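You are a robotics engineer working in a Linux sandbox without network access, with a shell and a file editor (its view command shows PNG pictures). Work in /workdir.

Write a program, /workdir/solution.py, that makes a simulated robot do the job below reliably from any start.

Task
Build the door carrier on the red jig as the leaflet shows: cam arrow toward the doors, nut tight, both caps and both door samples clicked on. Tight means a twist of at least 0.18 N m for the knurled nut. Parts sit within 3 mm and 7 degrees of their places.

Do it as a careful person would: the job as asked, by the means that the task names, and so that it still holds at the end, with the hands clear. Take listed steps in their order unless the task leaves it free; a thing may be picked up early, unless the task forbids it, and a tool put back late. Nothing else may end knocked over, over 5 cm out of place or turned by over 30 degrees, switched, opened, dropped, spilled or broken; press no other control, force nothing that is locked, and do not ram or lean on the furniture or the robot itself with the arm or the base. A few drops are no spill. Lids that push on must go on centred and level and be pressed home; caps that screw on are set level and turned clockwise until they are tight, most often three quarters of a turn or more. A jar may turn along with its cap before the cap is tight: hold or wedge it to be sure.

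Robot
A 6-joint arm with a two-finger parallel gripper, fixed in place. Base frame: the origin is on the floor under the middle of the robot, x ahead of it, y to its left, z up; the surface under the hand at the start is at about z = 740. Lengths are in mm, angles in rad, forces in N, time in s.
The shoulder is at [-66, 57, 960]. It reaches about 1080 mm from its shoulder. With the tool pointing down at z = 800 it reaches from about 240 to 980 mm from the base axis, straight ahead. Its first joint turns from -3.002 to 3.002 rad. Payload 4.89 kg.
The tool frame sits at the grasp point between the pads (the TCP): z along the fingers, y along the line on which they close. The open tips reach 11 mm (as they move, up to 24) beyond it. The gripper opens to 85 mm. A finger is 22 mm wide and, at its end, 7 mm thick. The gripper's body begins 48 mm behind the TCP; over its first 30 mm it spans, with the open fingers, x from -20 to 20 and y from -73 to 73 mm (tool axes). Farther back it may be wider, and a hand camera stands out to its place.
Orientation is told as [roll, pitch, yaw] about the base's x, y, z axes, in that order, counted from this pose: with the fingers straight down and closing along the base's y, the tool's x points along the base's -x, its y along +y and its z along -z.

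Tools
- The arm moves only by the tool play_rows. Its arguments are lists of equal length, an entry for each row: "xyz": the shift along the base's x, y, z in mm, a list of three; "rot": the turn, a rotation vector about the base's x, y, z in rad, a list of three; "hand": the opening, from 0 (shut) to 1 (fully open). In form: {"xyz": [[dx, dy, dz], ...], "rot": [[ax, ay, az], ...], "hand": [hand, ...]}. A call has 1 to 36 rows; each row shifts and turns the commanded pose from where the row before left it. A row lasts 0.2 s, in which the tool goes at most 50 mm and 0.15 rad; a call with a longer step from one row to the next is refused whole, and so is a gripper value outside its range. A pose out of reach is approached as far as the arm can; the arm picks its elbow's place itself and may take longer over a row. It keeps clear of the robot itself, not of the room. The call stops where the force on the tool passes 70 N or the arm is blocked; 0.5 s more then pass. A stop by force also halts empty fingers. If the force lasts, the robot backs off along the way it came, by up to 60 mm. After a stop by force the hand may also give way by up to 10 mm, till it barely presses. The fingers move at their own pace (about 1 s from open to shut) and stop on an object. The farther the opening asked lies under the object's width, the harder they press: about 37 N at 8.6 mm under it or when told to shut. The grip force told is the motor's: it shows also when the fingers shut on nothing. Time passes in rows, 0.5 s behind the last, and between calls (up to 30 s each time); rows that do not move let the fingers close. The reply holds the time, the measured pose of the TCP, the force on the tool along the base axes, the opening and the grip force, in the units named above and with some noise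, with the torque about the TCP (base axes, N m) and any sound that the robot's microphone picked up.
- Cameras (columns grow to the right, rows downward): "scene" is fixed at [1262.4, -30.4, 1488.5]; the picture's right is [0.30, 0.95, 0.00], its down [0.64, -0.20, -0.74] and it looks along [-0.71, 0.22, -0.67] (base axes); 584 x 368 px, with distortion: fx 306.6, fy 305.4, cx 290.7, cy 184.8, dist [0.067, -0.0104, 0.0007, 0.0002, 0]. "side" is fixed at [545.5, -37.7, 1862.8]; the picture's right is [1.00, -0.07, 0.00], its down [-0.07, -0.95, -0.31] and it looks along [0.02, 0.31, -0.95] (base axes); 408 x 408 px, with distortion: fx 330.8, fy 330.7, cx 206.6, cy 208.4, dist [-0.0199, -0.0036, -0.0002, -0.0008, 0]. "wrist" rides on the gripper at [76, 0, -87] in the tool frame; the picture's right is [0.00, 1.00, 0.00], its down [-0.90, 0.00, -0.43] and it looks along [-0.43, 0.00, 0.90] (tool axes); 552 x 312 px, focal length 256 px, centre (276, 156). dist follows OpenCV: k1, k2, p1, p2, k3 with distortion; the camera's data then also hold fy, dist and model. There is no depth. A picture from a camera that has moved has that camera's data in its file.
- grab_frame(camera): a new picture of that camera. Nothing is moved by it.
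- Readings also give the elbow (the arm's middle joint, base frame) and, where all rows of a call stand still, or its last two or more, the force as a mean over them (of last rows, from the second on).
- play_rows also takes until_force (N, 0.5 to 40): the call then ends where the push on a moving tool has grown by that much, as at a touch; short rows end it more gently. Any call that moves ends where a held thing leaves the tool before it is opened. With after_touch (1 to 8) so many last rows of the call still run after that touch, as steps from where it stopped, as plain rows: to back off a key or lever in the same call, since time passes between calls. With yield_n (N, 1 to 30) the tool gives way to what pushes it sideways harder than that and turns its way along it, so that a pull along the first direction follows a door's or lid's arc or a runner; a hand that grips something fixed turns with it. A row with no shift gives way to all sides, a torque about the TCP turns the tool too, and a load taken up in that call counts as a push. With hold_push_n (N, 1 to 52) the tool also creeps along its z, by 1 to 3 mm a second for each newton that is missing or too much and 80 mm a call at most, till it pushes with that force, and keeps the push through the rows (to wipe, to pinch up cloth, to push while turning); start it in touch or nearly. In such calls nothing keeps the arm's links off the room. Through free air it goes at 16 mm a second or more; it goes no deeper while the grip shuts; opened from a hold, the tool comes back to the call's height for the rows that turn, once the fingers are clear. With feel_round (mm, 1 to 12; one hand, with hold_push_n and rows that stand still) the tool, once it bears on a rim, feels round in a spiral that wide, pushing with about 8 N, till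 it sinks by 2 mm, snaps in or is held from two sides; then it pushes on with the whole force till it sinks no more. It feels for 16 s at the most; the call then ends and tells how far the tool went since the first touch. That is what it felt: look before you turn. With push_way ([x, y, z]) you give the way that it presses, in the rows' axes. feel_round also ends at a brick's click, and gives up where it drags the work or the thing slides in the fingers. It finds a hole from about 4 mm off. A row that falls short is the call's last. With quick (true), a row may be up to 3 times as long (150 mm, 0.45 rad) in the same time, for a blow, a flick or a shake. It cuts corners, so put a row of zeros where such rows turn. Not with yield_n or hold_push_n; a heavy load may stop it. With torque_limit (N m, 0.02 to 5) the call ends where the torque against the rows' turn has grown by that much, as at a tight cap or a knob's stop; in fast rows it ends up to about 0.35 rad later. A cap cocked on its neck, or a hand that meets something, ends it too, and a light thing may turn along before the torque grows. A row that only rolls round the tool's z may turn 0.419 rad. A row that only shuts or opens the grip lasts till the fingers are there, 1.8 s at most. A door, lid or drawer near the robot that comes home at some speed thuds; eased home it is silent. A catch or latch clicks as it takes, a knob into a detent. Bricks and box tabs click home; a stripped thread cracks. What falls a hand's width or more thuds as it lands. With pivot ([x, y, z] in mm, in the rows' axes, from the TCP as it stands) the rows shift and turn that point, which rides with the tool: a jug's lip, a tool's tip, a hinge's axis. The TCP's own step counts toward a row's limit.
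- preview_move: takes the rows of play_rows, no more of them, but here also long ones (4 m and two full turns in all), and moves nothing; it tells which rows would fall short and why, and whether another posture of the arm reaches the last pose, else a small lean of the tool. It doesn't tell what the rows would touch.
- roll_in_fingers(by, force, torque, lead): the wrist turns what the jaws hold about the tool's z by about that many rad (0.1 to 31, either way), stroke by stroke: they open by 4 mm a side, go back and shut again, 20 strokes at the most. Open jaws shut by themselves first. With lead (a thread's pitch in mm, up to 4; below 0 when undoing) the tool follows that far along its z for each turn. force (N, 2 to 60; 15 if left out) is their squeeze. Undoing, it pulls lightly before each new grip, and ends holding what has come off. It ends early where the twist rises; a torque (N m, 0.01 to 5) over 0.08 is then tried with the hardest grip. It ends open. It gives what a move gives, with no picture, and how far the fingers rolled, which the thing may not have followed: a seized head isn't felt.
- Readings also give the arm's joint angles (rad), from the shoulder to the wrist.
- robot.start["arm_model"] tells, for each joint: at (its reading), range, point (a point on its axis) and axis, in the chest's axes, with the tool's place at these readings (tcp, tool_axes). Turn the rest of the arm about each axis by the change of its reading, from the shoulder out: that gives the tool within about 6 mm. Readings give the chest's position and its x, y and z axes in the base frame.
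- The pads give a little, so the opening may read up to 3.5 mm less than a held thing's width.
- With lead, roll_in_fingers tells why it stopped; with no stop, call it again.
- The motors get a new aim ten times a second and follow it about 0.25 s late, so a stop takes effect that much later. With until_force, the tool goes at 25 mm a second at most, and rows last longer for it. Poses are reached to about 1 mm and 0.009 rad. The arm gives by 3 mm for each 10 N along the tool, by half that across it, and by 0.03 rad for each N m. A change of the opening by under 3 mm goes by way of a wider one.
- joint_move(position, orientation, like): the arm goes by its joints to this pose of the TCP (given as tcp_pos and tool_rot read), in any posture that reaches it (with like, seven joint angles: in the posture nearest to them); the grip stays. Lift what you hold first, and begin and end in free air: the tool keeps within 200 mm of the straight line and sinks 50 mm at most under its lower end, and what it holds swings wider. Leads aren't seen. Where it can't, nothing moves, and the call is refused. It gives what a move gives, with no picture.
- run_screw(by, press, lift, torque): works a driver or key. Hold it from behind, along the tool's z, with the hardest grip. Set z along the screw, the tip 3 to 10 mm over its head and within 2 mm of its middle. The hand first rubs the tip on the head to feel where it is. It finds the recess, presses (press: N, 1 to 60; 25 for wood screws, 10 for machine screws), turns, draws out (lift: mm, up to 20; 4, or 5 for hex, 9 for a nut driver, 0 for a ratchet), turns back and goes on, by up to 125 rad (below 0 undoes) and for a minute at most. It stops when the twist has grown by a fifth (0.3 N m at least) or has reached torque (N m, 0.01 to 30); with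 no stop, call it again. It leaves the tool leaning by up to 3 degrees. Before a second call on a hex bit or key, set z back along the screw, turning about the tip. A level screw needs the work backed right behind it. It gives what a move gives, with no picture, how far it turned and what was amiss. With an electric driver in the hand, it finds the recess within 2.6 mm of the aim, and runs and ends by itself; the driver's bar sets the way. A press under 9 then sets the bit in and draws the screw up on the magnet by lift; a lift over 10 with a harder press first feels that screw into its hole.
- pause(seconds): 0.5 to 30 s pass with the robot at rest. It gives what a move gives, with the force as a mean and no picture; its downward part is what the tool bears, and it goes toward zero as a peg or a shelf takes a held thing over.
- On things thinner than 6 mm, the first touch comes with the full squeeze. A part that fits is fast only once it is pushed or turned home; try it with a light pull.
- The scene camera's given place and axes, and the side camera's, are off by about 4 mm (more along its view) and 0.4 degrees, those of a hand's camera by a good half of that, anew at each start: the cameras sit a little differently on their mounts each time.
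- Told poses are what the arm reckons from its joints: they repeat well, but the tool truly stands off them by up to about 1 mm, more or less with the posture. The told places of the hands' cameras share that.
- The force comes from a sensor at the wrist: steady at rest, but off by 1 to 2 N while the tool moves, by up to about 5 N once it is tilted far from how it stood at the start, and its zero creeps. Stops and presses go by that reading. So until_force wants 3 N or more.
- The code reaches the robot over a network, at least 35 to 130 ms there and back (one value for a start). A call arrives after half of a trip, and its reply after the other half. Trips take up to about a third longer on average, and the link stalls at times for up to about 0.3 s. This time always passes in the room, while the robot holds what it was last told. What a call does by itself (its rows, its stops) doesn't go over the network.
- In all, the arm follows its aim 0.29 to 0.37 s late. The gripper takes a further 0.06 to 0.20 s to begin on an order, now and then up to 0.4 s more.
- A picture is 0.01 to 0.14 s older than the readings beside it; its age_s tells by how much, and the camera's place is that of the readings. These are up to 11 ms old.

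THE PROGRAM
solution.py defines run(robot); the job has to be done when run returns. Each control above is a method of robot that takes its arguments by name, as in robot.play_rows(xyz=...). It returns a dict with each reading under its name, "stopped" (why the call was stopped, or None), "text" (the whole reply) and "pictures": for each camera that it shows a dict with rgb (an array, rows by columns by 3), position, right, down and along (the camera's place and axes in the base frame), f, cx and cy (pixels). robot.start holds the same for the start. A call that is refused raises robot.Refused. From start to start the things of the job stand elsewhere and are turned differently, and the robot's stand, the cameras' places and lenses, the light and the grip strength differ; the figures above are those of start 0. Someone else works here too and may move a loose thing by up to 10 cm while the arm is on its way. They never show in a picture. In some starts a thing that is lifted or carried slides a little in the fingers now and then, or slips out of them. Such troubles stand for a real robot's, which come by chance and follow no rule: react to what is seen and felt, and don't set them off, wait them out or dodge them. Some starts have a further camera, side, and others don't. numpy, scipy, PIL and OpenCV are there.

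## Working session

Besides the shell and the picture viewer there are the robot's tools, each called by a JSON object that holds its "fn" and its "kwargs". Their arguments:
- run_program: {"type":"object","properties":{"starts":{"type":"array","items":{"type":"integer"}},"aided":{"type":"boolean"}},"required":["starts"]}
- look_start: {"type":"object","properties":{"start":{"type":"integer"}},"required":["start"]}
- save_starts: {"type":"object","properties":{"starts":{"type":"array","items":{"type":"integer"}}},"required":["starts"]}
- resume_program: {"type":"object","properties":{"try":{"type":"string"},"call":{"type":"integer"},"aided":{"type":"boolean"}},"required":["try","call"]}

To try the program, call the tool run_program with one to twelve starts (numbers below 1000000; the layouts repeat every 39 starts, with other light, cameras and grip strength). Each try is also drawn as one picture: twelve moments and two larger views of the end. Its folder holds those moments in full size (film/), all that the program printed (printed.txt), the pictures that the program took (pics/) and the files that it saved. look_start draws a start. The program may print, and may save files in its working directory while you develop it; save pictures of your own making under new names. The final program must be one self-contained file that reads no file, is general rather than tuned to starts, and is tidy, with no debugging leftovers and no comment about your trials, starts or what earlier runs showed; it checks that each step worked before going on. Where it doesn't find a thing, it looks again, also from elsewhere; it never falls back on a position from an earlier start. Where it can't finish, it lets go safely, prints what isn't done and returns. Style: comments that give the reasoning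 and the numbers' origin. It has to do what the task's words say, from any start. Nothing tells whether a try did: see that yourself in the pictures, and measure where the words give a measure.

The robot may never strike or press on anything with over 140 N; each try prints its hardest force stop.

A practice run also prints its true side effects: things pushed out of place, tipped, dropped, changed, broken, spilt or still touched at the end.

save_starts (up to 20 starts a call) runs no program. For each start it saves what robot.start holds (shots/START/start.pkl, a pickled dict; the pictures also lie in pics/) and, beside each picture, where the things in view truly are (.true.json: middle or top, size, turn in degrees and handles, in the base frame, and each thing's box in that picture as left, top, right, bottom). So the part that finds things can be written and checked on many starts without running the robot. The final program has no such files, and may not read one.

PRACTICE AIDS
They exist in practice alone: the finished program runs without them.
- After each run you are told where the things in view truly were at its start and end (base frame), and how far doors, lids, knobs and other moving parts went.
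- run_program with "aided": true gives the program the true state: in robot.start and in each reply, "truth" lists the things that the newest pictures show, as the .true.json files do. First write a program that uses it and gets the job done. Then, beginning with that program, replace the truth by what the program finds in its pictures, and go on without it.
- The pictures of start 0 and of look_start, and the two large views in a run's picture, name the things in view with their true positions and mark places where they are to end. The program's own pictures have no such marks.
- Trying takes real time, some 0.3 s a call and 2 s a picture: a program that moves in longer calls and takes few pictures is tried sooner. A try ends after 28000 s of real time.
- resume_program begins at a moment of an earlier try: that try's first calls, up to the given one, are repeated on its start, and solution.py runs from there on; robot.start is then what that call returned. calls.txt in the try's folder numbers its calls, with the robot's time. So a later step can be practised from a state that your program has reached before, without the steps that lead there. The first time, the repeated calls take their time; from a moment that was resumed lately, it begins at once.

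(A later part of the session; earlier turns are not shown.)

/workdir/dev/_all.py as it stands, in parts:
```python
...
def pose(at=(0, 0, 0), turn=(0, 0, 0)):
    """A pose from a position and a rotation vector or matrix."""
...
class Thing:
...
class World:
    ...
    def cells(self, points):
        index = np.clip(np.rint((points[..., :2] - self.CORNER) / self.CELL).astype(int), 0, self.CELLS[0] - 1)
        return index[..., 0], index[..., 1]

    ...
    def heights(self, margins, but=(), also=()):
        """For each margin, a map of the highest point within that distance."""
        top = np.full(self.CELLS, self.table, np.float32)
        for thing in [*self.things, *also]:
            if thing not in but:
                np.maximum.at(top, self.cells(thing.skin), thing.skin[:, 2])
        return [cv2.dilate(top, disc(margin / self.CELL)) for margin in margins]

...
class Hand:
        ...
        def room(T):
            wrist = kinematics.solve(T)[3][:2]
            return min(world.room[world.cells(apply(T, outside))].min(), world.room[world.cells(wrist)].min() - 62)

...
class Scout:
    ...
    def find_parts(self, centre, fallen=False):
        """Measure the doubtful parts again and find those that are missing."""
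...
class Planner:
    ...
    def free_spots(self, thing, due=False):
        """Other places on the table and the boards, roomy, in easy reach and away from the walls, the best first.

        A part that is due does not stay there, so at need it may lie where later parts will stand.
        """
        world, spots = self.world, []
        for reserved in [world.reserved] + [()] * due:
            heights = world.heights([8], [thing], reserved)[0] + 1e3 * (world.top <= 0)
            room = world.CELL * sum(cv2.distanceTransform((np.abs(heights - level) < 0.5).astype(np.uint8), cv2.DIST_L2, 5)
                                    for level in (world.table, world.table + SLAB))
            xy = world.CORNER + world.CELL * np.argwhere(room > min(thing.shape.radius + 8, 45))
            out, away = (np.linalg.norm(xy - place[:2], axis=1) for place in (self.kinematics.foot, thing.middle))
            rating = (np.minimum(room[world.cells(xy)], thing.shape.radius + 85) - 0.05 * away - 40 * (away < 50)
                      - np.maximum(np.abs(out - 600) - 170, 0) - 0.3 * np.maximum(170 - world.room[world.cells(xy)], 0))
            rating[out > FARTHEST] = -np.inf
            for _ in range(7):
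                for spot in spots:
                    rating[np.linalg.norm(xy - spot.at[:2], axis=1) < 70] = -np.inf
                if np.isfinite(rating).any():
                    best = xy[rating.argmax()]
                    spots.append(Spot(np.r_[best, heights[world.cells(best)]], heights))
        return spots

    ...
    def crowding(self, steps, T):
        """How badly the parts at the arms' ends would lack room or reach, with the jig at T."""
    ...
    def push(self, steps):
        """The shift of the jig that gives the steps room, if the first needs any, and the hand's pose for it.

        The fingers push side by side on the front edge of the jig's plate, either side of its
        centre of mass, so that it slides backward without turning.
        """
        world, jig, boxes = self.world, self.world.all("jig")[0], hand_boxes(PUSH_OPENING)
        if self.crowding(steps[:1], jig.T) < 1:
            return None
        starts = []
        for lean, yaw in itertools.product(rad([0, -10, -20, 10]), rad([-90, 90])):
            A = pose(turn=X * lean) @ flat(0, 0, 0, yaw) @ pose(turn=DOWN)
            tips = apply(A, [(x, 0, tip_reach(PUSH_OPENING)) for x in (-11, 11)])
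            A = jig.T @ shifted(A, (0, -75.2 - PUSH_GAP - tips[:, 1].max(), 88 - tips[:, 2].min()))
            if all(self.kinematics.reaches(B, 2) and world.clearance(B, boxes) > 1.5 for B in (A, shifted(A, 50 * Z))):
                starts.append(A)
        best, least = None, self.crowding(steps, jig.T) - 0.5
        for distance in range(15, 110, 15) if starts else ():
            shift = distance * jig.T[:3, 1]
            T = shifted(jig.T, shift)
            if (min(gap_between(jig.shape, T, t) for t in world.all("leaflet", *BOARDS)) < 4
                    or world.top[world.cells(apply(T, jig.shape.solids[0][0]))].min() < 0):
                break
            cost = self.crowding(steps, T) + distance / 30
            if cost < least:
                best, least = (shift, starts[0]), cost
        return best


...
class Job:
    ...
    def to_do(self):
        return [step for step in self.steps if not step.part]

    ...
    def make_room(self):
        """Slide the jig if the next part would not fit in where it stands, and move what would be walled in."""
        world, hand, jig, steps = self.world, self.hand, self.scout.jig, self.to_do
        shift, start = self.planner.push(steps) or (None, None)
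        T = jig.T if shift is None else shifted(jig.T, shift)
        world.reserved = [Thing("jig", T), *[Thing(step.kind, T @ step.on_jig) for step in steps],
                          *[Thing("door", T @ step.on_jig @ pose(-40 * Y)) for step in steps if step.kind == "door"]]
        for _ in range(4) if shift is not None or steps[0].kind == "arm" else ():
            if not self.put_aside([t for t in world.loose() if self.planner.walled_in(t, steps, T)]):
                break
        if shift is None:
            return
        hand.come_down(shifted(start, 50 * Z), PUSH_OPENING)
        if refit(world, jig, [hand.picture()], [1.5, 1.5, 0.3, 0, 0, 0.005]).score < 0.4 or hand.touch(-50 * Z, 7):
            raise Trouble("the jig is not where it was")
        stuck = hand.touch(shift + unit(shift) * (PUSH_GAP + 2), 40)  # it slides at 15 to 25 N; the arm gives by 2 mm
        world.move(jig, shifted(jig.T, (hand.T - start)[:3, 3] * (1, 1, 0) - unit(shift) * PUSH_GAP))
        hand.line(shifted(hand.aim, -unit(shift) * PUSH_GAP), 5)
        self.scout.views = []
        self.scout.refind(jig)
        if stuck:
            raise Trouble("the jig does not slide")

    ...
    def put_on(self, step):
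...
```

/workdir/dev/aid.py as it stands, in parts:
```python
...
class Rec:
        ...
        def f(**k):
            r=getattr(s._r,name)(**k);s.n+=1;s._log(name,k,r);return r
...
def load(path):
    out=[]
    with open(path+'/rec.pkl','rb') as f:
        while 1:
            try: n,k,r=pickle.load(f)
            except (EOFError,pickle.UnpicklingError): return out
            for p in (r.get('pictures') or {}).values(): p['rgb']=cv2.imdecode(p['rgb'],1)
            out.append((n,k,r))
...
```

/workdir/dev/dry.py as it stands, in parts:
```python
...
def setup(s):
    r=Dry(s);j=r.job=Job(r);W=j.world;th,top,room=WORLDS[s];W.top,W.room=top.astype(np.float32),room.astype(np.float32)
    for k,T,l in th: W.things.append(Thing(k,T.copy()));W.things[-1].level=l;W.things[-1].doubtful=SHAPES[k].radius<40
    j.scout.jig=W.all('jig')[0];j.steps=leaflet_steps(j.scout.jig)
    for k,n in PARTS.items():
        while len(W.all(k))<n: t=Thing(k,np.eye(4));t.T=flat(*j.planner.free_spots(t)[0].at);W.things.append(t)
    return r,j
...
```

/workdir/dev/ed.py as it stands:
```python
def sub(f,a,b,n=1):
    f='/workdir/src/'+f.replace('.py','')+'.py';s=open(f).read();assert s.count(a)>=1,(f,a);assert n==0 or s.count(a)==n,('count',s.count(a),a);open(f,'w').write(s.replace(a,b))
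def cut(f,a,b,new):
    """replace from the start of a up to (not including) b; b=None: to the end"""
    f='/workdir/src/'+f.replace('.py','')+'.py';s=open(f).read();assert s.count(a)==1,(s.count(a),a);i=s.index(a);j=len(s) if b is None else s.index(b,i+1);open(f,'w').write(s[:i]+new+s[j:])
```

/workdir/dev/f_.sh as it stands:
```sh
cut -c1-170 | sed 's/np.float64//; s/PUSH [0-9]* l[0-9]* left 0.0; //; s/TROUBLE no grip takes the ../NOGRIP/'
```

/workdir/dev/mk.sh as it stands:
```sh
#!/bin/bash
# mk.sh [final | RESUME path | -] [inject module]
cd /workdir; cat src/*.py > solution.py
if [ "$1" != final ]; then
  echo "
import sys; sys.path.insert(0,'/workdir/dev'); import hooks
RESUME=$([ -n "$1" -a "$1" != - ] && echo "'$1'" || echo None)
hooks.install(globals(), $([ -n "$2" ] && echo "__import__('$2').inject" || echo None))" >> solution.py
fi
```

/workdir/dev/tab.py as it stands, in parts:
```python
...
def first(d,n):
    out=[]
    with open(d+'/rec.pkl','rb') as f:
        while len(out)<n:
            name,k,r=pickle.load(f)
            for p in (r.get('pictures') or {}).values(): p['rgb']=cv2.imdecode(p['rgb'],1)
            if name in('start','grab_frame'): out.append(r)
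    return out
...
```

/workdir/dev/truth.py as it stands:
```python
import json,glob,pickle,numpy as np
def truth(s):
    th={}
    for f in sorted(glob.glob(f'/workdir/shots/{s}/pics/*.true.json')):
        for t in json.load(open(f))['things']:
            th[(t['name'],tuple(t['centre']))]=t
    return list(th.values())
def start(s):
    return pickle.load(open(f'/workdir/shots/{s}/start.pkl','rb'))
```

```bash
cd /workdir/dev; export OMP_NUM_THREADS=1 OPENBLAS_NUM_THREADS=1; cat > r_.py <<'E'
from dry import *
def topview(W,t,size=370):
    h=W.heights([5])[0];c=W.cells(np.array([450,450.]));k=125
    im=np.clip((h-740)*1.5+60*(h>741)+30*(W.top>0),0,255).astype(np.uint8);im=cv2.cvtColor(im,cv2.COLOR_GRAY2BGR)
    for o in W.reserved: im[W.cells(o.skin)+(0,)]=255
    im[W.cells(t.skin)]=(0,0,255)
    return cv2.resize(im[c[0]-k:c[0]+k,c[1]-k:c[1]+k][::-1,::-1],(size,size),interpolation=0)
ims=[]
lay0=Job.lay_down
def lay(self,visit=None):
    t=self.hand.held;lay0(self,visit);print(t.kind,[f.name for f in traceback.extract_stack()][-3],self.to_do[0].name);ims.append(topview(self.world,t))
Job.lay_down=lay
for s in (16,18):
    r,j=setup(s)
    j.scout.find_parts(j.scout.jig.middle)
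    for step in j.steps[:12]: j.put_on(step)
cv2.imwrite('/workdir/v/a.png',np.hstack(ims))
E
python3 r_.py & timeout 500 python3 dry.py $(seq 32 38) | sed 's/np.float64//; s/ l[0-9]* left 0.0//' | cut -c1-210; wait
```

```text
door fetch cam
door fetch left damper
door fetch nut
32   | 547s cpu45
33 door 0.6 l15/8; >table t1  | 593s cpu60
34 cam 3.2 l34/30; >table t1; PUSH 105; bush 4.4 l26/45; >table t1; door 2.5 l30/30  | 645s cpu64
35 damper 3.9 l30/30  | 535s cpu34
36 damper 8.4 l45/45; nut 2.9 l30/30  | 539s cpu37
37 damper 3.2 l15/8; >table t1; damper 3.9 l30/30; bush 3.4 l31/30; >table t1; cap 10.8 l31/15; out [-20, 13, 38]B; >table t91; cap 2.6 l31/30; >table t1  | 672s cpu60
38   | 552s cpu38
```

View /workdir/v/a.png

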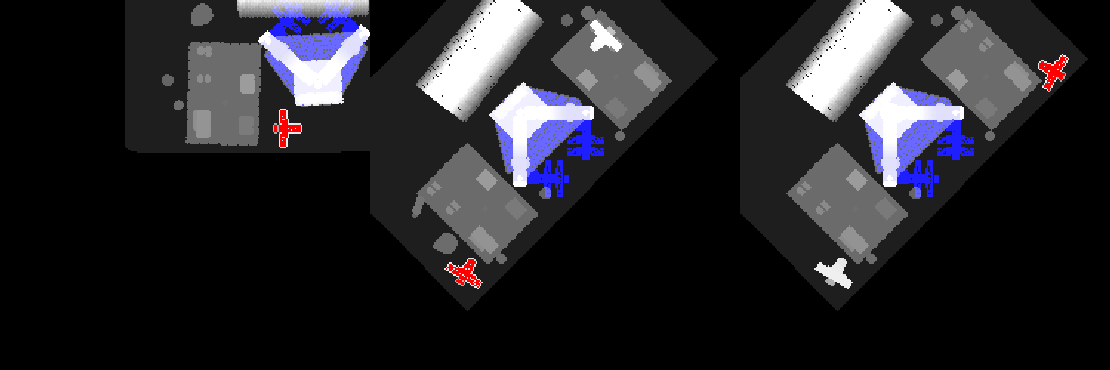

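```bash
cd /workdir/dev; export OMP_NUM_THREADS=1 OPENBLAS_NUM_THREADS=1; cat > e_.py <<'E'
from ed import *
sub('g_grasp','''            rating = (np.minimum(room[world.cells(xy)], thing.shape.radius + 85) - 0.05 * away - 40 * (away < 50)
                      - np.maximum(np.abs(out - 600) - 170, 0) - 0.3 * np.maximum(170 - world.room[world.cells(xy)], 0))
''','''            cells, plenty = world.cells(xy), thing.shape.radius + 85
            rating = (np.minimum(room[cells], plenty) + 0.6 * np.minimum(world.top[cells], plenty) + 0.3 * np.minimum(world.room[cells], 170)
                      - 0.05 * away - 40 * (away < 50) - np.maximum(np.abs(out - 600) - 170, 0))
''')
sub('g_grasp','roomy, in easy reach and away from the walls, the best first.','roomy, in easy reach and off the edges, the best first.')
sub('i_job','''        for _ in range(4) if shift is not None or steps[0].kind == "arm" else ():''','''        if self.planner.crowding(steps, T) >= 1:  # a later step will have the jig slide back
            world.reserved.append(Thing("jig", T @ pose(PUSH_MOST * Y)))
        for _ in range(4) if shift is not None or steps[0].kind == "arm" else ():''')
sub('g_grasp','''for distance in range(15, 110, 15) if starts else ():''','''for distance in range(15, PUSH_MOST + 1, 15) if starts else ():''')
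E
PYTHONPATH=.:$PYTHONPATH python3 e_.py; grep -n "PUSH_GAP, PUSH" ../src/*.py
```

```text
../src/g_grasp.py:32:PUSH_GAP, PUSH_OPENING = 7.0, 55.0  # where the fingers come down to push the jig; they fit between its arms
```

```bash
cd /workdir/dev; export OMP_NUM_THREADS=1 OPENBLAS_NUM_THREADS=1; cat > e_.py <<'E'
from ed import *
sub('g_grasp','''they fit between its arms
''','''they fit between its arms
PUSH_MOST = 105  # mm; a door and the way it goes in take no more
''')
E
PYTHONPATH=.:$PYTHONPATH python3 e_.py; (timeout 500 python3 dry.py 16 18 19 22 10 > /tmp/a.txt & timeout 500 python3 dry.py 7 33 34 37 3 27 > /tmp/b.txt; wait); cat /tmp/a.txt /tmp/b.txt | sed 's/np.float64//; s/ l[0-9]* left 0.0//' | cut -c1-210
sed -i 's/^P=dict.*/P=dict(arm=.45,damper=.1,cam=.1,nut=.1,bush=.05,holder=.35,cap=.05,door=1)/' lab.py; ./mk.sh - lab
```

```text
16 door 0.3 l0/0; >table t0; door 0.5 l0/0; >table t0; cam 6.9 l38/38; PUSH 75; door 0.7 l15/8; >table t1 {'reach line_up': (-6.307218697731059)} | 671s cpu69
18 door 0.3 l0/0; >table t0; damper 3.8 l15/15; door 0.8 l15/8; >table t1; nut 2.9 l30/30; bush 4.3 l30/30  | 622s cpu49
19 damper 3.9 l15/15; cap 4.2 l3/45; door 0.5 l0/0; >table t0; cap 1.6 l23/15; PUSH 30  | 633s cpu54
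22 damper 4.0 l30/30; door 1.0 l15/8; >table t1; cap 3.1 l30/30  | 621s cpu39
10 cap 12.4 l30/45; >table t91; cap 2.6 l31/30; >table t1; PUSH 15  | 634s cpu40
7 damper 4.0 l30/30; door 1.7 l30/23; >table t1; nut 4.3 l30/30  | 582s cpu53
33 door 0.6 l15/8; >table t1  | 593s cpu46
34 cam 3.2 l34/30; >table t1; PUSH 105; bush 4.4 l26/45; >table t1; door 2.5 l30/30  | 646s cpu58
37 damper 3.2 l15/8; >table t1; damper 3.9 l30/30; bush 3.4 l31/30; >table t1; cap 10.8 l31/15; out [-20, 13, 38]B; >table t91; cap 2.6 l31/30; >table t1  | 672s cpu52
3 damper 12.3 l30/52; >table t89; damper 6.0 l44/45; nut 1.5 l34/0; cap 12.4 l30/45; >table t91; cap 2.6 l31/30; >table t1  | 646s cpu44
27 damper 9.4 l0/0; >table t90; damper 3.2 l30/38; >table t0; bush 4.0 l11/30; cap 3.9 l6/52; >table t0  | 676s cpu47
```

{"fn": "run_program", "kwargs": {"starts": [110,111,113,114,117,118], "aided": true}}

```text
start 110: the program ran to its end; ended at 1525 s after 528 calls; force stops 0; side effects: dc door r on the floor; picture: runs/023_start110/film.png
truly, at the start (base frame, mm): carrier jig middle [658.0, 389.0, 809.0], turned -45.0 degrees; carrier arm middle [417.0, 532.0, 791.0], turned -137.0 degrees; damper middle [182.0, 496.0, 749.0], turned 159.0 degrees; pivot bush middle [341.0, 655.0, 756.0], turned 68.0 degrees; left door holder middle [263.0, 601.0, 765.0], turned 133.0 degrees; carrier arm middle [755.0, 147.0, 791.0], turned -135.0 degrees; damper middle [785.0, 57.0, 761.0], turned -42.0 degrees; pivot bush middle [594.0, 147.0, 744.0], turned -3.0 degrees; right door holder middle [817.0, -10.0, 765.0], turned 135.0 degrees; cam middle [556.0, 695.0, 754.0], turned 80.0 degrees; pivot cap middle [360.0, 326.0, 747.0], turned 147.0 degrees; door sample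 middle [425.0, 719.0, 802.0], turned -137.0 degrees; pivot cap middle [678.0, -4.0, 747.0], turned 81.0 degrees; door sample middle [942.0, 147.0, 802.0], turned 45.0 degrees; knurled nut middle [950.0, 11.0, 747.0], turned -42.0 degrees; parts board middle [838.0, 117.0, 762.0], turned -45.0 degrees
truly, at the end (base frame, mm): carrier jig middle [658.0, 389.0, 809.0], turned -45.0 degrees; carrier arm middle [562.0, 424.0, 847.0], turned -180.0 degrees; damper middle [696.0, 484.0, 849.0], turned 136.0 degrees; pivot bush middle [471.0, 423.0, 835.0], turned 38.0 degrees; left door holder middle [477.0, 403.0, 852.0], turned -2.0 degrees; carrier arm middle [693.0, 293.0, 847.0], turned -90.0 degrees; damper middle [753.0, 429.0, 849.0], turned -45.0 degrees; pivot bush middle [693.0, 202.0, 835.0], turned 87.0 degrees; right door holder middle [673.0, 210.0, 852.0], turned -92.0 degrees; cam middle [688.0, 420.0, 859.0], turned -45.0 degrees; pivot cap middle [693.0, 202.0, 874.0], turned 147.0 degrees; door sample middle [615.0, 204.0, 814.0], turned -92.0 degrees; pivot cap middle [471.0, 424.0, 874.0], turned 138.0 degrees; door sample middle [738.0, -309.0, 40.0], turned -137.0 degrees; knurled nut middle [693.0, 424.0, 872.0], turned 7.0 degrees; parts board middle [390.0, 616.0, 762.0], turned -47.0 degrees
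left arm: the arm slipped out of the fingers
cam: the cam slipped out of the fingers
right door: the door slipped out of the fingers
left door: the door slipped out of the fingers
left door: a door is nowhere to be seen
left door: lab: lost
left door: lab: lost
Giving up: the left door did not work out in 4 attempts. Not done: left door.
cpu 244

start 111: the program ran to its end; ended at 1362 s after 495 calls; force stops 0; side effects: none; picture: runs/023_start111/film.png
truly, at the start (base frame, mm): carrier jig middle [542.0, 417.0, 809.0], turned -59.0 degrees; carrier arm middle [357.0, 598.0, 791.0], turned -138.0 degrees; left door holder middle [204.0, 667.0, 765.0], turned 132.0 degrees; carrier arm middle [720.0, 254.0, 791.0], turned -135.0 degrees; damper middle [851.0, 80.0, 749.0], turned -115.0 degrees; pivot bush middle [715.0, 514.0, 744.0], turned 51.0 degrees; right door holder middle [782.0, 97.0, 765.0], turned 135.0 degrees; cam middle [521.0, 728.0, 756.0], turned -123.0 degrees; pivot cap middle [237.0, 728.0, 759.0], turned 131.0 degrees; door sample middle [365.0, 785.0, 802.0], turned -138.0 degrees; pivot cap middle [738.0, 19.0, 747.0], turned 67.0 degrees; door sample middle [907.0, 253.0, 802.0], turned 45.0 degrees; knurled nut middle [966.0, 362.0, 747.0], turned -101.0 degrees; parts board middle [802.0, 223.0, 762.0], turned -45.0 degrees
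truly, at the end (base frame, mm): carrier jig middle [542.0, 417.0, 809.0], turned -59.0 degrees; carrier arm middle [458.0, 475.0, 847.0], turned 166.0 degrees; damper middle [643.0, 432.0, 849.0], turned -59.0 degrees; left door holder middle [372.0, 476.0, 852.0], turned -12.0 degrees; carrier arm middle [552.0, 314.0, 847.0], turned -104.0 degrees; damper middle [605.0, 496.0, 853.0], turned 121.0 degrees; pivot bush middle [530.0, 227.0, 835.0], turned -103.0 degrees; right door holder middle [512.0, 239.0, 852.0], turned -105.0 degrees; cam middle [579.0, 439.0, 859.0], turned -59.0 degrees; pivot cap middle [370.0, 498.0, 874.0], turned -145.0 degrees; door sample middle [455.0, 247.0, 814.0], turned -105.0 degrees; pivot cap middle [530.0, 227.0, 874.0], turned 46.0 degrees; door sample middle [476.0, 625.0, 763.0], turned 118.0 degrees; knurled nut middle [585.0, 442.0, 872.0], turned 135.0 degrees; parts board middle [331.0, 682.0, 762.0], turned -48.0 degrees; leaflet middle [851.0, 616.0, 873.0], turned -50.0 degrees
left arm: the arm slipped out of the fingers
nut: the fingers did not get round the nut
nut: the nut slipped out of the fingers
right bush: the bush slipped out of the fingers
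left holder: the left holder slipped out of the fingers
right door: the door slipped out of the fingers
left door: no grip takes the door to its seat
left door: no grip takes the door to its seat
left door: no grip takes the door to its seat
left door: no grip takes the door to its seat
Giving up: the left door did not work out in 4 attempts. Not done: left door.
cpu 244

start 113: the program ran to its end; ended at 1297 s after 480 calls; force stops 0; side effects: none; picture: runs/023_start113/film.png
truly, at the start (base frame, mm): carrier jig middle [728.0, 460.0, 809.0], turned -45.0 degrees; carrier arm middle [491.0, 561.0, 791.0], turned -132.0 degrees; damper middle [535.0, 337.0, 749.0], turned -148.0 degrees; pivot bush middle [380.0, 477.0, 751.0], turned 68.0 degrees; left door holder middle [332.0, 615.0, 765.0], turned 138.0 degrees; carrier arm middle [827.0, 200.0, 791.0], turned -133.0 degrees; damper middle [634.0, 344.0, 749.0], turned -61.0 degrees; pivot bush middle [927.0, 158.0, 756.0], turned -125.0 degrees; right door holder middle [895.0, 46.0, 765.0], turned 137.0 degrees; cam middle [588.0, 709.0, 758.0], turned -139.0 degrees; pivot cap middle [290.0, 518.0, 747.0], turned -94.0 degrees; door sample middle [482.0, 748.0, 802.0], turned -132.0 degrees; pivot cap middle [940.0, 300.0, 759.0], turned -133.0 degrees; door sample middle [1013.0, 207.0, 802.0], turned 47.0 degrees; knurled nut middle [951.0, 358.0, 759.0], turned 86.0 degrees
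truly, at the end (base frame, mm): carrier jig middle [728.0, 460.0, 809.0], turned -45.0 degrees; carrier arm middle [631.0, 495.0, 847.0], turned -180.0 degrees; damper middle [767.0, 556.0, 849.0], turned 135.0 degrees; pivot bush middle [541.0, 494.0, 835.0], turned 13.0 degrees; left door holder middle [548.0, 473.0, 852.0], turned 0.0 degrees; carrier arm middle [764.0, 364.0, 847.0], turned -90.0 degrees; damper middle [823.0, 499.0, 849.0], turned -45.0 degrees; pivot bush middle [764.0, 274.0, 835.0], turned -35.0 degrees; right door holder middle [743.0, 280.0, 852.0], turned -90.0 degrees; cam middle [759.0, 490.0, 859.0], turned -45.0 degrees; pivot cap middle [541.0, 494.0, 874.0], turned -2.0 degrees; door sample middle [686.0, 274.0, 814.0], turned -90.0 degrees; pivot cap middle [764.0, 273.0, 874.0], turned -133.0 degrees; door sample middle [948.0, 412.0, 764.0], turned 27.0 degrees; knurled nut middle [763.0, 495.0, 872.0], turned 95.0 degrees; parts board middle [910.0, 173.0, 762.0], turned -43.0 degrees
left arm: the arm slipped out of the fingers
right damper: the damper slipped out of the fingers
left holder: the left holder slipped out of the fingers
right door: the door slipped out of the fingers
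left door: the door slipped out of the fingers
left door: no grip takes the door to its seat
left door: no grip takes the door to its seat
left door: no grip takes the door to its seat
Giving up: the left door did not work out in 4 attempts. Not done: left door.
cpu 260

start 114: the program ran to its end; ended at 1279 s after 450 calls; force stops 0; side effects: none; picture: runs/023_start114/film.png
truly, at the start (base frame, mm): carrier jig middle [693.0, 495.0, 809.0], turned -45.0 degrees; carrier arm middle [427.0, 616.0, 791.0], turned -139.0 degrees; damper middle [347.0, 485.0, 749.0], turned -134.0 degrees; pivot bush middle [447.0, 493.0, 744.0], turned 60.0 degrees; left door holder middle [274.0, 688.0, 765.0], turned 131.0 degrees; carrier arm middle [791.0, 253.0, 791.0], turned -135.0 degrees; damper middle [713.0, 251.0, 749.0], turned -149.0 degrees; pivot bush middle [558.0, 299.0, 744.0], turned -12.0 degrees; right door holder middle [852.0, 97.0, 765.0], turned 135.0 degrees; cam middle [575.0, 748.0, 758.0], turned 38.0 degrees; pivot cap middle [600.0, 812.0, 747.0], turned 168.0 degrees; door sample middle [438.0, 803.0, 802.0], turned -139.0 degrees; pivot cap middle [654.0, 209.0, 747.0], turned -103.0 degrees; door sample middle [978.0, 253.0, 802.0], turned 45.0 degrees; knurled nut middle [1020.0, 151.0, 747.0], turned 38.0 degrees
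truly, at the end (base frame, mm): carrier jig middle [693.0, 495.0, 809.0], turned -45.0 degrees; carrier arm middle [596.0, 531.0, 847.0], turned -180.0 degrees; damper middle [788.0, 534.0, 849.0], turned -46.0 degrees; pivot bush middle [506.0, 531.0, 835.0], turned 60.0 degrees; left door holder middle [511.0, 509.0, 852.0], turned -4.0 degrees; carrier arm middle [728.0, 398.0, 847.0], turned -90.0 degrees; damper middle [732.0, 591.0, 849.0], turned 135.0 degrees; pivot bush middle [729.0, 308.0, 835.0], turned 78.0 degrees; right door holder middle [707.0, 313.0, 852.0], turned -86.0 degrees; cam middle [724.0, 525.0, 859.0], turned -45.0 degrees; pivot cap middle [506.0, 531.0, 874.0], turned 131.0 degrees; door sample middle [653.0, 417.0, 815.0], turned 56.0 degrees; pivot cap middle [728.0, 308.0, 874.0], turned -81.0 degrees; door sample middle [650.0, 303.0, 814.0], turned -86.0 degrees; knurled nut middle [728.0, 530.0, 872.0], turned -14.0 degrees; leaflet middle [940.0, 650.0, 873.0], turned -56.0 degrees
left arm: the arm slipped out of the fingers
right door: the door slipped out of the fingers
left door: the door slipped out of the fingers
left door: no grip takes the door to its seat
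left door: no grip takes the door to its seat
left door: no grip takes the door to its seat
Giving up: the left door did not work out in 4 attempts. Not done: left door.
cpu 250

start 117: the program ran to its end; ended at 1305 s after 478 calls; force stops 0; side effects: none; picture: runs/023_start117/film.png
truly, at the start (base frame, mm): carrier jig middle [587.0, 389.0, 809.0], turned -45.0 degrees; carrier arm middle [337.0, 492.0, 791.0], turned -134.0 degrees; damper middle [247.0, 524.0, 761.0], turned 36.0 degrees; pivot bush middle [221.0, 778.0, 744.0], turned -43.0 degrees; left door holder middle [180.0, 552.0, 765.0], turned 136.0 degrees; carrier arm middle [685.0, 147.0, 791.0], turned -135.0 degrees; damper middle [847.0, 25.0, 760.0], turned 112.0 degrees; pivot bush middle [880.0, 324.0, 744.0], turned 163.0 degrees; right door holder middle [746.0, -10.0, 765.0], turned 135.0 degrees; cam middle [479.0, 639.0, 757.0], turned -81.0 degrees; pivot cap middle [289.0, 573.0, 759.0], turned 97.0 degrees; door sample middle [335.0, 679.0, 802.0], turned -134.0 degrees; pivot cap middle [523.0, 162.0, 747.0], turned -51.0 degrees; door sample middle [872.0, 147.0, 802.0], turned 45.0 degrees; knurled nut middle [933.0, 75.0, 747.0], turned 121.0 degrees; parts board middle [306.0, 574.0, 762.0], turned -44.0 degrees
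truly, at the end (base frame, mm): carrier jig middle [587.0, 389.0, 809.0], turned -45.0 degrees; carrier arm middle [490.0, 425.0, 847.0], turned 180.0 degrees; damper middle [682.0, 428.0, 849.0], turned -45.0 degrees; left door holder middle [406.0, 404.0, 852.0], turned -1.0 degrees; carrier arm middle [623.0, 292.0, 847.0], turned -90.0 degrees; damper middle [626.0, 483.0, 849.0], turned 134.0 degrees; pivot bush middle [623.0, 202.0, 835.0], turned -76.0 degrees; right door holder middle [602.0, 207.0, 852.0], turned -87.0 degrees; cam middle [618.0, 419.0, 859.0], turned -45.0 degrees; pivot cap middle [400.0, 425.0, 874.0], turned -173.0 degrees; door sample middle [399.0, 347.0, 814.0], turned -1.0 degrees; pivot cap middle [623.0, 202.0, 874.0], turned -50.0 degrees; door sample middle [545.0, 198.0, 814.0], turned -87.0 degrees; knurled nut middle [622.0, 424.0, 872.0], turned 8.0 degrees; parts board middle [306.0, 574.0, 762.0], turned -44.0 degrees
right holder: the right holder slipped out of the fingers
right door: the door slipped out of the fingers
left door: the door slipped out of the fingers
left door: no grip takes the door to its seat
The door carrier is built.
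cpu 238

start 118: the program ran to its end; ended at 1597 s after 563 calls; force stops 0; side effects: none; picture: runs/023_start118/film.png
truly, at the start (base frame, mm): carrier jig middle [555.0, 528.0, 809.0], turned -45.0 degrees; carrier arm middle [345.0, 628.0, 791.0], turned -135.0 degrees; damper middle [195.0, 799.0, 749.0], turned 77.0 degrees; pivot bush middle [334.0, 683.0, 756.0], turned 116.0 degrees; left door holder middle [188.0, 690.0, 765.0], turned 135.0 degrees; carrier arm middle [685.0, 289.0, 791.0], turned -135.0 degrees; damper middle [939.0, 213.0, 749.0], turned 69.0 degrees; pivot bush middle [813.0, 502.0, 744.0], turned 33.0 degrees; right door holder middle [746.0, 132.0, 765.0], turned 135.0 degrees; cam middle [214.0, 609.0, 758.0], turned 134.0 degrees; pivot cap middle [441.0, 742.0, 759.0], turned 25.0 degrees; door sample middle [345.0, 815.0, 802.0], turned -135.0 degrees; pivot cap middle [639.0, 335.0, 747.0], turned -133.0 degrees; door sample middle [872.0, 288.0, 802.0], turned 45.0 degrees; knurled nut middle [573.0, 267.0, 747.0], turned -54.0 degrees
truly, at the end (base frame, mm): carrier jig middle [557.0, 528.0, 809.0], turned -43.0 degrees; carrier arm middle [459.0, 560.0, 847.0], turned -178.0 degrees; damper middle [650.0, 570.0, 849.0], turned -43.0 degrees; left door holder middle [376.0, 537.0, 852.0], turned 1.0 degrees; carrier arm middle [596.0, 432.0, 847.0], turned -88.0 degrees; damper middle [593.0, 623.0, 849.0], turned 137.0 degrees; pivot bush middle [599.0, 342.0, 835.0], turned 77.0 degrees; right door holder middle [578.0, 348.0, 852.0], turned -89.0 degrees; cam middle [587.0, 559.0, 859.0], turned -43.0 degrees; pivot cap middle [599.0, 342.0, 874.0], turned 48.0 degrees; door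 sample middle [521.0, 340.0, 814.0], turned -89.0 degrees; pivot cap middle [369.0, 558.0, 875.0], turned -59.0 degrees; door sample middle [371.0, 479.0, 814.0], turned 1.0 degrees; knurled nut middle [591.0, 564.0, 872.0], turned 27.0 degrees; parts board middle [315.0, 711.0, 762.0], turned -45.0 degrees
right arm: the arm slipped out of the fingers
left arm: the arm slipped out of the fingers
right holder: the right holder slipped out of the fingers
left holder: the left holder slipped out of the fingers
left cap: the cap is not where it was
right door: the door slipped out of the fingers
left door: the door slipped out of the fingers
The door carrier is built.
cpu 308
```

```bash
cd /workdir; for r in 110 111 113 114 117; do echo "== $r"; awk '/===== right door/{f=1} f' runs/023_start$r/log.txt | grep -v "refit\|spot door" | cut -c1-150 | awk '!s[substr($0,12,60)]++' | head -24; done
```

```text
== 110
388 1108/136 ===== right door
388 1108/137 PICK door cost 0.81 lean [0.0 0.0] w 17.80 [-47.0 -8.9 102.3] open 30.80 to fetch [597.8 251.5 866.5]
395 1123/137   held 18.00 [-0.8 -0.3 -0.3 0.1 -0.2 0.1]
397 1127/139    ! play_rows thud 
397 1127/139 DROP right door row 30 of 36 [595.3 273.0 962.9]
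398 1138/139 >> right door: the door slipped out of the fingers
398 1138/139 STOCK
400 1140/140   large jig 1 [693.4 425.6 740.0] -45.16
402 1144/146   locate door 1 0.73 0.73 lead 2.05 level 0 tilt 108.73 [595.3 211.4 790.3] truth[-0.9 -1.0 -1.2] t161
404 1152/150   locate door 2 0.71 0.81 lead 1.93 level 0 tilt 108.77 [595.2 211.8 789.5] truth[-0.8 -1.3 -0.4] t161
404 1152/153 PICK door cost 9.88 lean [18.8 0.0] w 25.00 [0.0 31.0 86.5] open 38.00 to put_aside [273.6 561.6 818.5]
411 1173/153   held 25.20 [-0.7 0.0 1.3 -0.3 -0.4 0.2]
412 1176/153 LAY door
416 1192/154   touch lay_down [-0.0 -0.0 -17.0] True [-0.1 -1.0 -2.3]
420 1196/157   locate door 1 0.66 0.71 lead 1.79 level 1 tilt 108.88 [302.8 615.5 800.9] truth[0.3 -1.1 0.3] t161
422 1202/162   locate door 2 0.68 0.81 lead 1.27 level 1 tilt 108.79 [302.9 615.5 800.9] truth[0.2 -1.2 0.3] t161
424 1209/170   locate door 3 0.68 0.84 lead 1.30 level 1 tilt 108.76 [303.0 615.5 801.0] truth[0.1 -1.2 0.2] t161
426 1223/179   locate door 4 0.69 0.84 lead 1.42 level 1 tilt 108.72 [303.0 615.5 800.9] truth[0.1 -1.1 0.2] t161
426 1223/180 PICK door cost 0.42 lean [0.0 0.0] w 17.80 [47.0 -8.9 102.3] open 30.80 to fetch [596.9 157.8 866.5]
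432 1244/180   held 18.00 [0.1 0.0 -1.2 -0.0 0.2 0.0]
442 1270/184    ! play_rows snap stopped in row 17: the force on the tool changed by as much as was asked; the commanded pose now lies on the r
442 1274/184   touch push_home [33.7 -1.3 0.0] True [-0.7 -0.7 -2.0]
442 1274/184 INSERTED right door True short 0.46 off [0.6 -0.5 1.2] snap F [-0.7 -0.7 -2.0]
447 1283/184 SEATED right door True 2 [-0.7 -0.2 0.0 0.0 0.0 0.2] truth[1.2 -2.1 -0.2] t92
== 111
425 1165/170 ===== right door
425 1165/170 PICK door cost 0.61 lean [0.0 0.0] w 17.80 [47.0 -8.9 102.3] open 30.80 to fetch [428.3 204.9 866.2]
433 1181/170   held 18.00 [0.2 0.1 -0.6 -0.0 -0.2 -0.0]
435 1185/172 DROP right door row 12 of 35 [558.2 488.3 1001.1]
436 1191/172 >> right door: the door slipped out of the fingers
436 1191/172 STOCK
438 1193/173   large jig 1 [578.2 453.2 740.0] -59.21
440 1196/180   locate door 1 0.42 0.55 lead 1.08 level 1 tilt 88.14 [500.2 428.1 897.8] truth[-66.0 170.0 -143.5] t28
442 1205/192   locate door 2 0.16 0.69 lead 1.02 level 2 tilt 58.88 [590.6 416.2 864.8] truth[-82.9 174.8 -121.3] t28
444 1223/200   locate door 1 0.73 0.44 lead 8.73 level 1 tilt 63.50 [517.6 649.8 747.0] truth[-0.3 -0.6 0.2] t28
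446 1230/206   locate door 2 0.70 0.45 lead 4.12 level 1 tilt 63.26 [517.1 649.6 747.2] truth[0.1 -0.3 -0.2] t28
446 1230/211 PICK door cost 0.47 lean [0.0 0.0] w 17.80 [47.0 -8.9 102.3] open 30.80 to fetch [427.5 204.9 866.2]
453 1254/211   held 18.00 [0.7 0.3 -0.6 0.1 0.2 -0.5]
463 1277/212    ! play_rows snap stopped in row 17: the force on the tool changed by as much as was asked; the commanded pose now lies on the r
463 1281/212   touch push_home [32.7 -8.7 0.0] True [-0.9 -0.5 1.5]
463 1281/212 INSERTED right door True short 1.34 off [-0.1 -1.3 1.8] snap F [-0.9 -0.5 1.5]
468 1288/213 SEATED right door True 2 [-1.1 0.1 0.0 0.0 0.0 0.3] truth[1.8 -1.6 0.1] t92
468 1288/213 >> right door: on
468 1288/213 ===== left door
468 1288/214 >> left door: no grip takes the door to its seat
468 1288/214 STOCK
471 1293/215   large jig 1 [584.4 442.8 740.0] -59.11
473 1296/219   locate door 1 0.72 0.49 lead 9.00 level 1 tilt 63.40 [517.2 649.6 747.3] truth[0.1 -0.4 -0.2] t28
475 1303/224   locate door 2 0.73 0.58 lead 4.70 level 1 tilt 63.21 [517.2 649.2 747.1] truth[0.1 -0.2 -0.2] t28
== 113
404 1105/204 ===== right door
404 1105/205 PICK door cost 0.62 lean [0.0 0.0] w 17.80 [47.0 -8.9 102.3] open 30.80 to fetch [668.9 225.5 866.2]
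410 1122/205   held 18.00 [-0.6 -0.4 -0.7 0.3 0.1 -0.2]
412 1125/207    ! play_rows thud 
412 1125/207 DROP right door row 18 of 36 [644.7 538.1 975.8]
413 1133/207 >> right door: the door slipped out of the fingers
413 1133/207 STOCK
415 1135/208   large jig 1 [764.0 494.5 740.0] -45.11
417 1139/209   large left board 2 [457.4 641.7 740.0] -42.40
419 1143/215   locate door 1 0.43 0.63 lead 1.07 level 1 tilt 93.82 [653.9 625.5 784.9] truth[23.7 -6.3 22.4] t96
421 1151/223   locate door 2 0.65 0.68 lead 4.70 level 1 tilt 8.61 [645.8 574.3 748.4] truth[-0.4 0.1 -0.5] t96
421 1151/223 PICK door cost 0.46 lean [8.6 0.1] w 17.80 [47.0 -8.9 102.3] open 30.80 to fetch [668.9 225.6 866.7]
428 1172/224   held 18.00 [1.6 0.2 1.2 0.1 0.6 -0.2]
437 1190/225    ! play_rows snap stopped in row 18: the force on the tool changed by as much as was asked; the commanded pose now lies on the r
437 1194/225   touch push_home [34.1 -0.4 -0.0] True [0.1 -0.6 -0.7]
437 1194/225 INSERTED right door True short 0.65 off [0.8 -0.6 0.3] snap F [0.1 -0.6 -0.7]
442 1201/225 SEATED right door True 2 [-0.9 -0.0 0.0 0.1 -0.0 0.4] truth[1.7 0.7 -0.2] t92
442 1201/225 >> right door: on
442 1201/225 ===== left door
442 1201/226 PICK door cost 1.89 lean [15.0 15.0] w 22.40 [-33.0 -6.6 100.6] open 35.40 to fetch [508.5 401.9 864.8]
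449 1214/226   held 23.10 [-0.8 0.0 -0.5 0.1 -0.4 -0.2]
451 1217/228 DROP left door row 11 of 36 [901.2 314.7 905.1]
452 1224/228 >> left door: the door slipped out of the fingers
452 1224/228 STOCK
== 114
356 981/134 ===== right door
356 981/135 PICK door cost 1.22 lean [15.0 15.0] w 17.80 [-50.7 -8.9 101.8] open 30.80 to fetch [633.5 359.3 865.9]
362 995/135   held 18.00 [-1.8 0.9 0.3 -0.3 -0.1 0.5]
364 998/137 DROP right door row 35 of 36 [600.3 358.7 960.2]
365 1010/137 >> right door: the door slipped out of the fingers
365 1010/137 STOCK
367 1012/138   large jig 1 [729.2 530.0 740.0] -45.11
369 1015/143   locate door 1 0.64 0.67 lead 2.05 level 2 tilt 113.45 [614.5 348.6 796.0] truth[-1.2 1.5 -2.9] t161
371 1022/148   locate door 2 0.76 0.79 lead 1.88 level 0 tilt 108.66 [615.0 350.9 788.7] truth[-0.6 0.3 0.4] t161
371 1022/151 PICK door cost 5.83 lean [63.7 45.0] w 25.00 [0.0 31.3 97.1] open 38.00 to put_aside [777.3 135.0 849.1]
379 1047/152   held 25.20 [1.1 -0.5 -0.5 0.2 0.1 -0.2]
380 1051/152 LAY door
384 1067/154   touch lay_down [-0.0 -0.0 -17.0] True [0.3 -1.3 -0.5]
388 1073/158   locate door 1 0.71 0.62 lead 1.93 level 2 tilt 0.00 [808.0 133.3 752.0] truth[-1.7 0.7 0.1] t90
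390 1080/163   locate door 2 0.69 0.77 lead 1.73 level 2 tilt 0.00 [807.8 133.3 752.0] truth[-1.5 0.7 0.1] t90
390 1080/164 PICK door cost 0.45 lean [0.0 0.0] w 17.80 [47.0 -8.9 102.3] open 30.80 to fetch [633.3 261.0 866.4]
397 1098/164   held 18.00 [0.1 0.5 -0.4 0.0 -0.1 -0.1]
406 1118/166    ! play_rows snap stopped in row 18: the force on the tool changed by as much as was asked; the commanded pose now lies on the r
406 1123/166   touch push_home [34.1 -0.4 0.0] True [-0.7 0.3 -1.5]
406 1123/166 INSERTED right door True short 1.46 off [-0.2 -1.5 1.5] snap F [-0.7 0.3 -1.5]
411 1130/167 SEATED right door True 2 [-1.0 -0.3 0.0 0.0 0.0 1.1] truth[1.0 -0.5 -0.0] t92
411 1130/167 >> right door: on
411 1130/167 ===== left door
411 1130/167 PICK door cost 0.60 lean [0.0 0.0] w 17.80 [47.0 -8.9 102.3] open 30.80 to fetch [553.1 435.1 866.2]
== 117
331 896/116 ===== right door
331 896/117 PICK door cost 0.43 lean [0.0 0.0] w 17.80 [47.0 -8.9 102.3] open 30.80 to fetch [528.0 155.7 866.2]
338 911/117   held 17.90 [-0.4 0.1 -1.1 0.1 -0.4 -0.1]
340 914/119 DROP right door row 27 of 36 [564.1 292.7 999.5]
341 924/119 >> right door: the door slipped out of the fingers
341 924/119 STOCK
343 926/120   large jig 1 [622.6 424.5 740.0] -45.13
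345 930/122   large right board 2 [767.1 116.7 740.0] 134.98
347 934/129   locate door 1 0.42 0.56 lead 1.10 level 2 tilt 90.00 [564.1 387.5 893.3] truth[-134.9 -103.4 -108.0] t161
349 944/139   locate door 2 0.31 0.27 lead 1.42 level 1 tilt 78.71 [526.8 386.0 887.2] truth[-109.8 -122.4 -111.9] t161
351 963/149   locate door 1 0.53 0.66 lead 1.63 level 2 tilt 113.45 [454.5 295.7 796.0] truth[-0.3 0.7 -2.9] t161
353 968/153   locate door 2 0.64 0.79 lead 2.42 level 0 tilt 108.76 [455.0 298.2 789.3] truth[-0.5 -0.8 -0.1] t161
353 968/156 PICK door cost 5.88 lean [63.8 45.0] w 25.00 [0.0 31.3 97.1] open 38.00 to put_aside [742.3 40.0 849.1]
360 990/156   held 24.90 [0.5 0.6 0.2 -0.3 -0.1 0.0]
361 994/156 LAY door
365 1009/158   touch lay_down [-0.0 -0.0 -17.0] True [-0.8 -1.1 -0.2]
369 1015/161   locate door 1 0.73 0.61 lead 1.65 level 2 tilt 0.00 [773.2 39.6 752.0] truth[-0.9 -0.6 0.1] t90
371 1021/166   locate door 2 0.69 0.77 lead 1.62 level 2 tilt 0.00 [773.1 39.5 752.0] truth[-0.8 -0.5 0.1] t90
371 1021/166 PICK door cost 0.46 lean [0.0 0.0] w 17.80 [47.0 -8.9 102.3] open 30.80 to fetch [528.3 155.5 866.2]
379 1039/166   held 17.90 [-1.1 0.3 -1.2 -0.1 -0.0 -0.2]
387 1058/169    ! play_rows snap stopped in row 17: the force on the tool changed by as much as was asked; the commanded pose now lies on the r
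387 1062/169   touch push_home [33.5 1.2 -0.0] True [-2.0 -0.9 1.9]
387 1062/169 INSERTED right door True short 1.85 off [-0.3 -1.8 0.9] snap F [-2.0 -0.9 1.9]
392 1069/169 SEATED right door True 2 [-1.2 0.3 0.0 0.0 0.0 0.4] truth[1.0 -0.5 0.2] t92
```

```bash
cd /workdir; for r in 110 113 114 117; do echo "== $r"; awk '/===== left door/{f=1} f' runs/023_start$r/log.txt | grep -v "refit\|spot door\|large\|STOCK" | cut -c1-140 | awk '!s[substr($0,12,60)]++' | head -12; done; grep -n "damper" runs/023_start111/log.txt | grep "SEATED\|INSERTED\|PICK" | cut -c1-150; ls runs/023_start111/ck; cat dev/replay.py
```

```text
== 110
447 1283/184 ===== left door
447 1283/185 PICK door cost 6.08 lean [63.7 45.0] w 20.50 [0.0 50.3 95.1] open 33.50 to put_aside [361.8 620.0 847.1]
456 1300/185   held 20.40 [-0.2 -1.1 -0.1 0.5 -0.0 0.3]
457 1303/185 LAY door
460 1314/186   touch lay_down [-0.0 -0.0 -17.0] True [0.1 -1.7 -0.8]
464 1320/188   locate door 1 0.76 0.66 lead 1.31 level 2 tilt 0.00 [310.5 619.0 752.0] truth[0.2 -1.1 0.1] t90
466 1324/192   locate door 2 0.74 0.71 lead 1.28 level 2 tilt 0.00 [310.5 619.0 752.0] truth[0.2 -1.0 0.1] t90
468 1331/197   locate door 3 0.73 0.74 lead 1.27 level 2 tilt 0.00 [310.5 619.0 752.0] truth[0.2 -1.0 0.1] t90
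470 1342/204   locate door 4 0.70 0.74 lead 1.49 level 2 tilt 0.00 [310.5 619.0 752.0] truth[0.2 -1.0 0.1] t90
470 1342/204 PICK door cost 0.65 lean [0.0 0.0] w 17.80 [47.0 -8.9 102.3] open 30.80 to fetch [517.8 329.4 866.4]
479 1366/204   held 18.00 [0.5 -1.1 -0.6 0.6 0.0 0.1]
481 1369/205    ! play_rows thud, thud 
== 113
442 1201/225 ===== left door
442 1201/226 PICK door cost 1.89 lean [15.0 15.0] w 22.40 [-33.0 -6.6 100.6] open 35.40 to fetch [508.5 401.9 864.8]
449 1214/226   held 23.10 [-0.8 0.0 -0.5 0.1 -0.4 -0.2]
451 1217/228 DROP left door row 11 of 36 [901.2 314.7 905.1]
452 1224/228 >> left door: the door slipped out of the fingers
459 1236/233   locate door 1 0.33 0.53 lead 9.00 level 2 tilt 180.00 [938.0 384.5 839.8] truth[2.8 26.8 -25.9] t27
461 1243/238   locate door 2 0.69 0.81 lead 2.08 level 1 tilt 64.09 [967.1 366.8 749.5] truth[0.1 1.2 -0.9] t27
461 1243/241 >> left door: no grip takes the door to its seat
468 1263/247   locate door 1 0.75 0.66 lead 3.82 level 1 tilt 64.01 [967.1 366.8 749.7] truth[0.1 1.1 -1.1] t27
470 1270/252   locate door 2 0.70 0.78 lead 4.44 level 1 tilt 63.65 [967.1 367.0 749.7] truth[0.1 1.1 -1.4] t27
470 1270/252 >> left door: no grip takes the door to its seat
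477 1286/256   locate door 1 0.70 0.65 lead 2.28 level 1 tilt 63.50 [967.2 367.0 749.5] truth[0.1 1.1 -1.3] t27
== 114
411 1130/167 ===== left door
411 1130/167 PICK door cost 0.60 lean [0.0 0.0] w 17.80 [47.0 -8.9 102.3] open 30.80 to fetch [553.1 435.1 866.2]
418 1145/168   held 18.00 [0.0 -0.5 -0.7 0.0 -0.1 0.1]
420 1149/169 DROP left door row 28 of 36 [562.9 458.0 991.8]
421 1159/169 >> left door: the door slipped out of the fingers
427 1172/177   locate door 1 0.48 0.46 lead 1.88 level 1 tilt 170.47 [520.0 515.1 973.8] truth[125.1 -93.7 -109.2] t123
429 1180/187   locate door 2 0.32 0.46 lead 3.87 level 1 tilt 170.58 [520.0 515.1 974.3] truth[125.3 -93.8 -109.6] t123
431 1202/202   locate door 1 0.42 0.56 lead 1.13 level 2 tilt 90.00 [597.7 414.2 780.8] truth[15.2 32.9 39.5] t123
433 1211/209   locate door 2 0.55 0.62 lead 1.01 level 1 tilt 91.75 [598.3 421.7 797.5] truth[16.6 27.8 23.8] t123
435 1220/219   locate door 3 0.73 0.72 lead 2.22 level 1 tilt 89.73 [600.2 426.4 801.1] truth[14.8 23.5 17.5] t123
435 1220/223 >> left door: no grip takes the door to its seat
440 1240/229   locate door 1 0.75 0.60 lead 1.78 level 1 tilt 90.04 [600.2 426.7 801.3] truth[15.0 23.4 17.6] t123
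== 117
392 1069/169 ===== left door
392 1069/169 PICK door cost 0.58 lean [0.0 0.0] w 17.80 [47.0 -8.9 102.3] open 30.80 to fetch [448.3 329.7 866.3]
401 1085/170   held 17.90 [0.1 -0.1 -1.4 0.2 0.2 -0.2]
403 1089/171 DROP left door row 24 of 36 [504.5 384.8 1001.2]
404 1097/171 >> left door: the door slipped out of the fingers
410 1107/180   locate door 1 0.24 0.50 lead 1.02 level 2 tilt 0.00 [508.3 371.0 852.6] truth[0.4 -50.9 -110.5] t163
412 1115/187   locate door 2 0.89 0.82 lead 4.94 level 1 tilt 80.30 [553.0 306.0 760.2] truth[1.2 -9.2 30.5] t163
412 1115/189 >> left door: no grip takes the door to its seat
416 1131/193   locate door 1 0.70 0.64 lead 1.31 level 1 tilt 101.62 [472.1 355.8 795.3] truth[-0.1 -0.6 -0.3] t163
418 1136/198   locate door 2 0.69 0.77 lead 1.33 level 1 tilt 101.66 [472.2 355.8 795.4] truth[-0.2 -0.6 -0.3] t163
420 1146/209   locate door 3 0.72 0.82 lead 2.63 level 1 tilt 101.66 [472.1 355.8 795.3] truth[-0.2 -0.7 -0.2] t163
420 1146/210 PICK door cost 11.01 lean [12.0 15.0] w 15.00 [4.2 51.8 86.5] open 28.00 to put_aside [524.9 586.3 827.3]
97:116 302/93 PICK damper cost 0.97 lean [0.0 0.0] w 14.00 [0.0 0.0 33.9] open 27.00 to fetch [639.8 437.1 873.9]
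107:133 341/96 INSERTED right damper True short 1.59 off [-0.1 -0.3 1.6]  F [0.9 0.7 1.2]
111:138 349/97 SEATED right damper True 2 [-0.3 0.2 0.0 0.0 0.0 -0.1] truth[0.7 0.4 0.1] t0
114:138 349/97 PICK damper cost 2.40 lean [0.0 0.0] w 50.00 [0.0 0.0 33.6] open 63.00 to fetch [605.2 493.6 873.6]
124:154 387/100 INSERTED left damper True short 0.14 off [-0.5 -0.4 0.1]  F [3.7 1.2 2.0]
128:159 396/101 SEATED left damper True 2 [-0.2 -0.0 0.0 0.0 0.0 0.2] truth[1.0 -0.3 0.1] t0
0.pkl
116.pkl
138.pkl
159.pkl
18.pkl
180.pkl
269.pkl
308.pkl
328.pkl
348.pkl
387.pkl
406.pkl
425.pkl
468.pkl
56.pkl
75.pkl
"""run the present source against a recording: replay.py RUN [checkpoint call] [last call]"""
import lib,hooks
from aid import *
class End(Exception): pass
class Replay:
    class Refused(Exception): pass
    def __init__(s,d,n=0,last=10**9): s.L=load(d);s.start=s.L[0][2];s.n=n;s.last=last
    def __getattr__(s,name):
        def f(**k):
            s.n+=1
            if s.n>=len(s.L) or s.n>s.last: raise End('end')
            if s.L[s.n][0]!=name: raise End('diverged at %d'%s.n)
            return s.L[s.n][2]
        return f
def replay(d,n=0,last=10**9):
    d=sorted(glob.glob('/workdir/runs/'+d+'*'))[0];g=lib.__dict__
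    if n: g['RESUME']=d+'/ck/%d.pkl'%n
    hooks.install(g);hooks.Job=None
    import io;os.chdir('/tmp');r=Replay(d,n,last)
    _R=hooks.Rec.__init__
    def init(s,*a): _R(s,*a);s.n=n
    hooks.Rec.__init__=init
    try: g['run'](r,False)
    except End as e: print(e)
    return hooks.S.job
if __name__=='__main__': replay(sys.argv[1],*map(int,sys.argv[2:]))
```

```bash
cd /workdir/dev; export OMP_NUM_THREADS=1 OPENBLAS_NUM_THREADS=1; cat > r_.py <<'E'
from aid import *
import lib
ims=[]
for run,calls in (('023_start111',(444,446)),('023_start113',(461,)),('023_start114',(433,435)),('023_start110',(468,))):
    L=load('/workdir/runs/'+run)
    for n in calls:
        k=[i for i in (n,n-1,n+1) if L[i][0]=='grab_frame'][0]
        ims.append(np.ascontiguousarray(L[k][2]['pictures']['wrist']['rgb'][...,::-1]))
cv2.imwrite('/workdir/v/a.png',np.vstack([np.hstack(ims[:3]),np.hstack(ims[3:])]))
E
python3 r_.py
```

```text
(no output)
```

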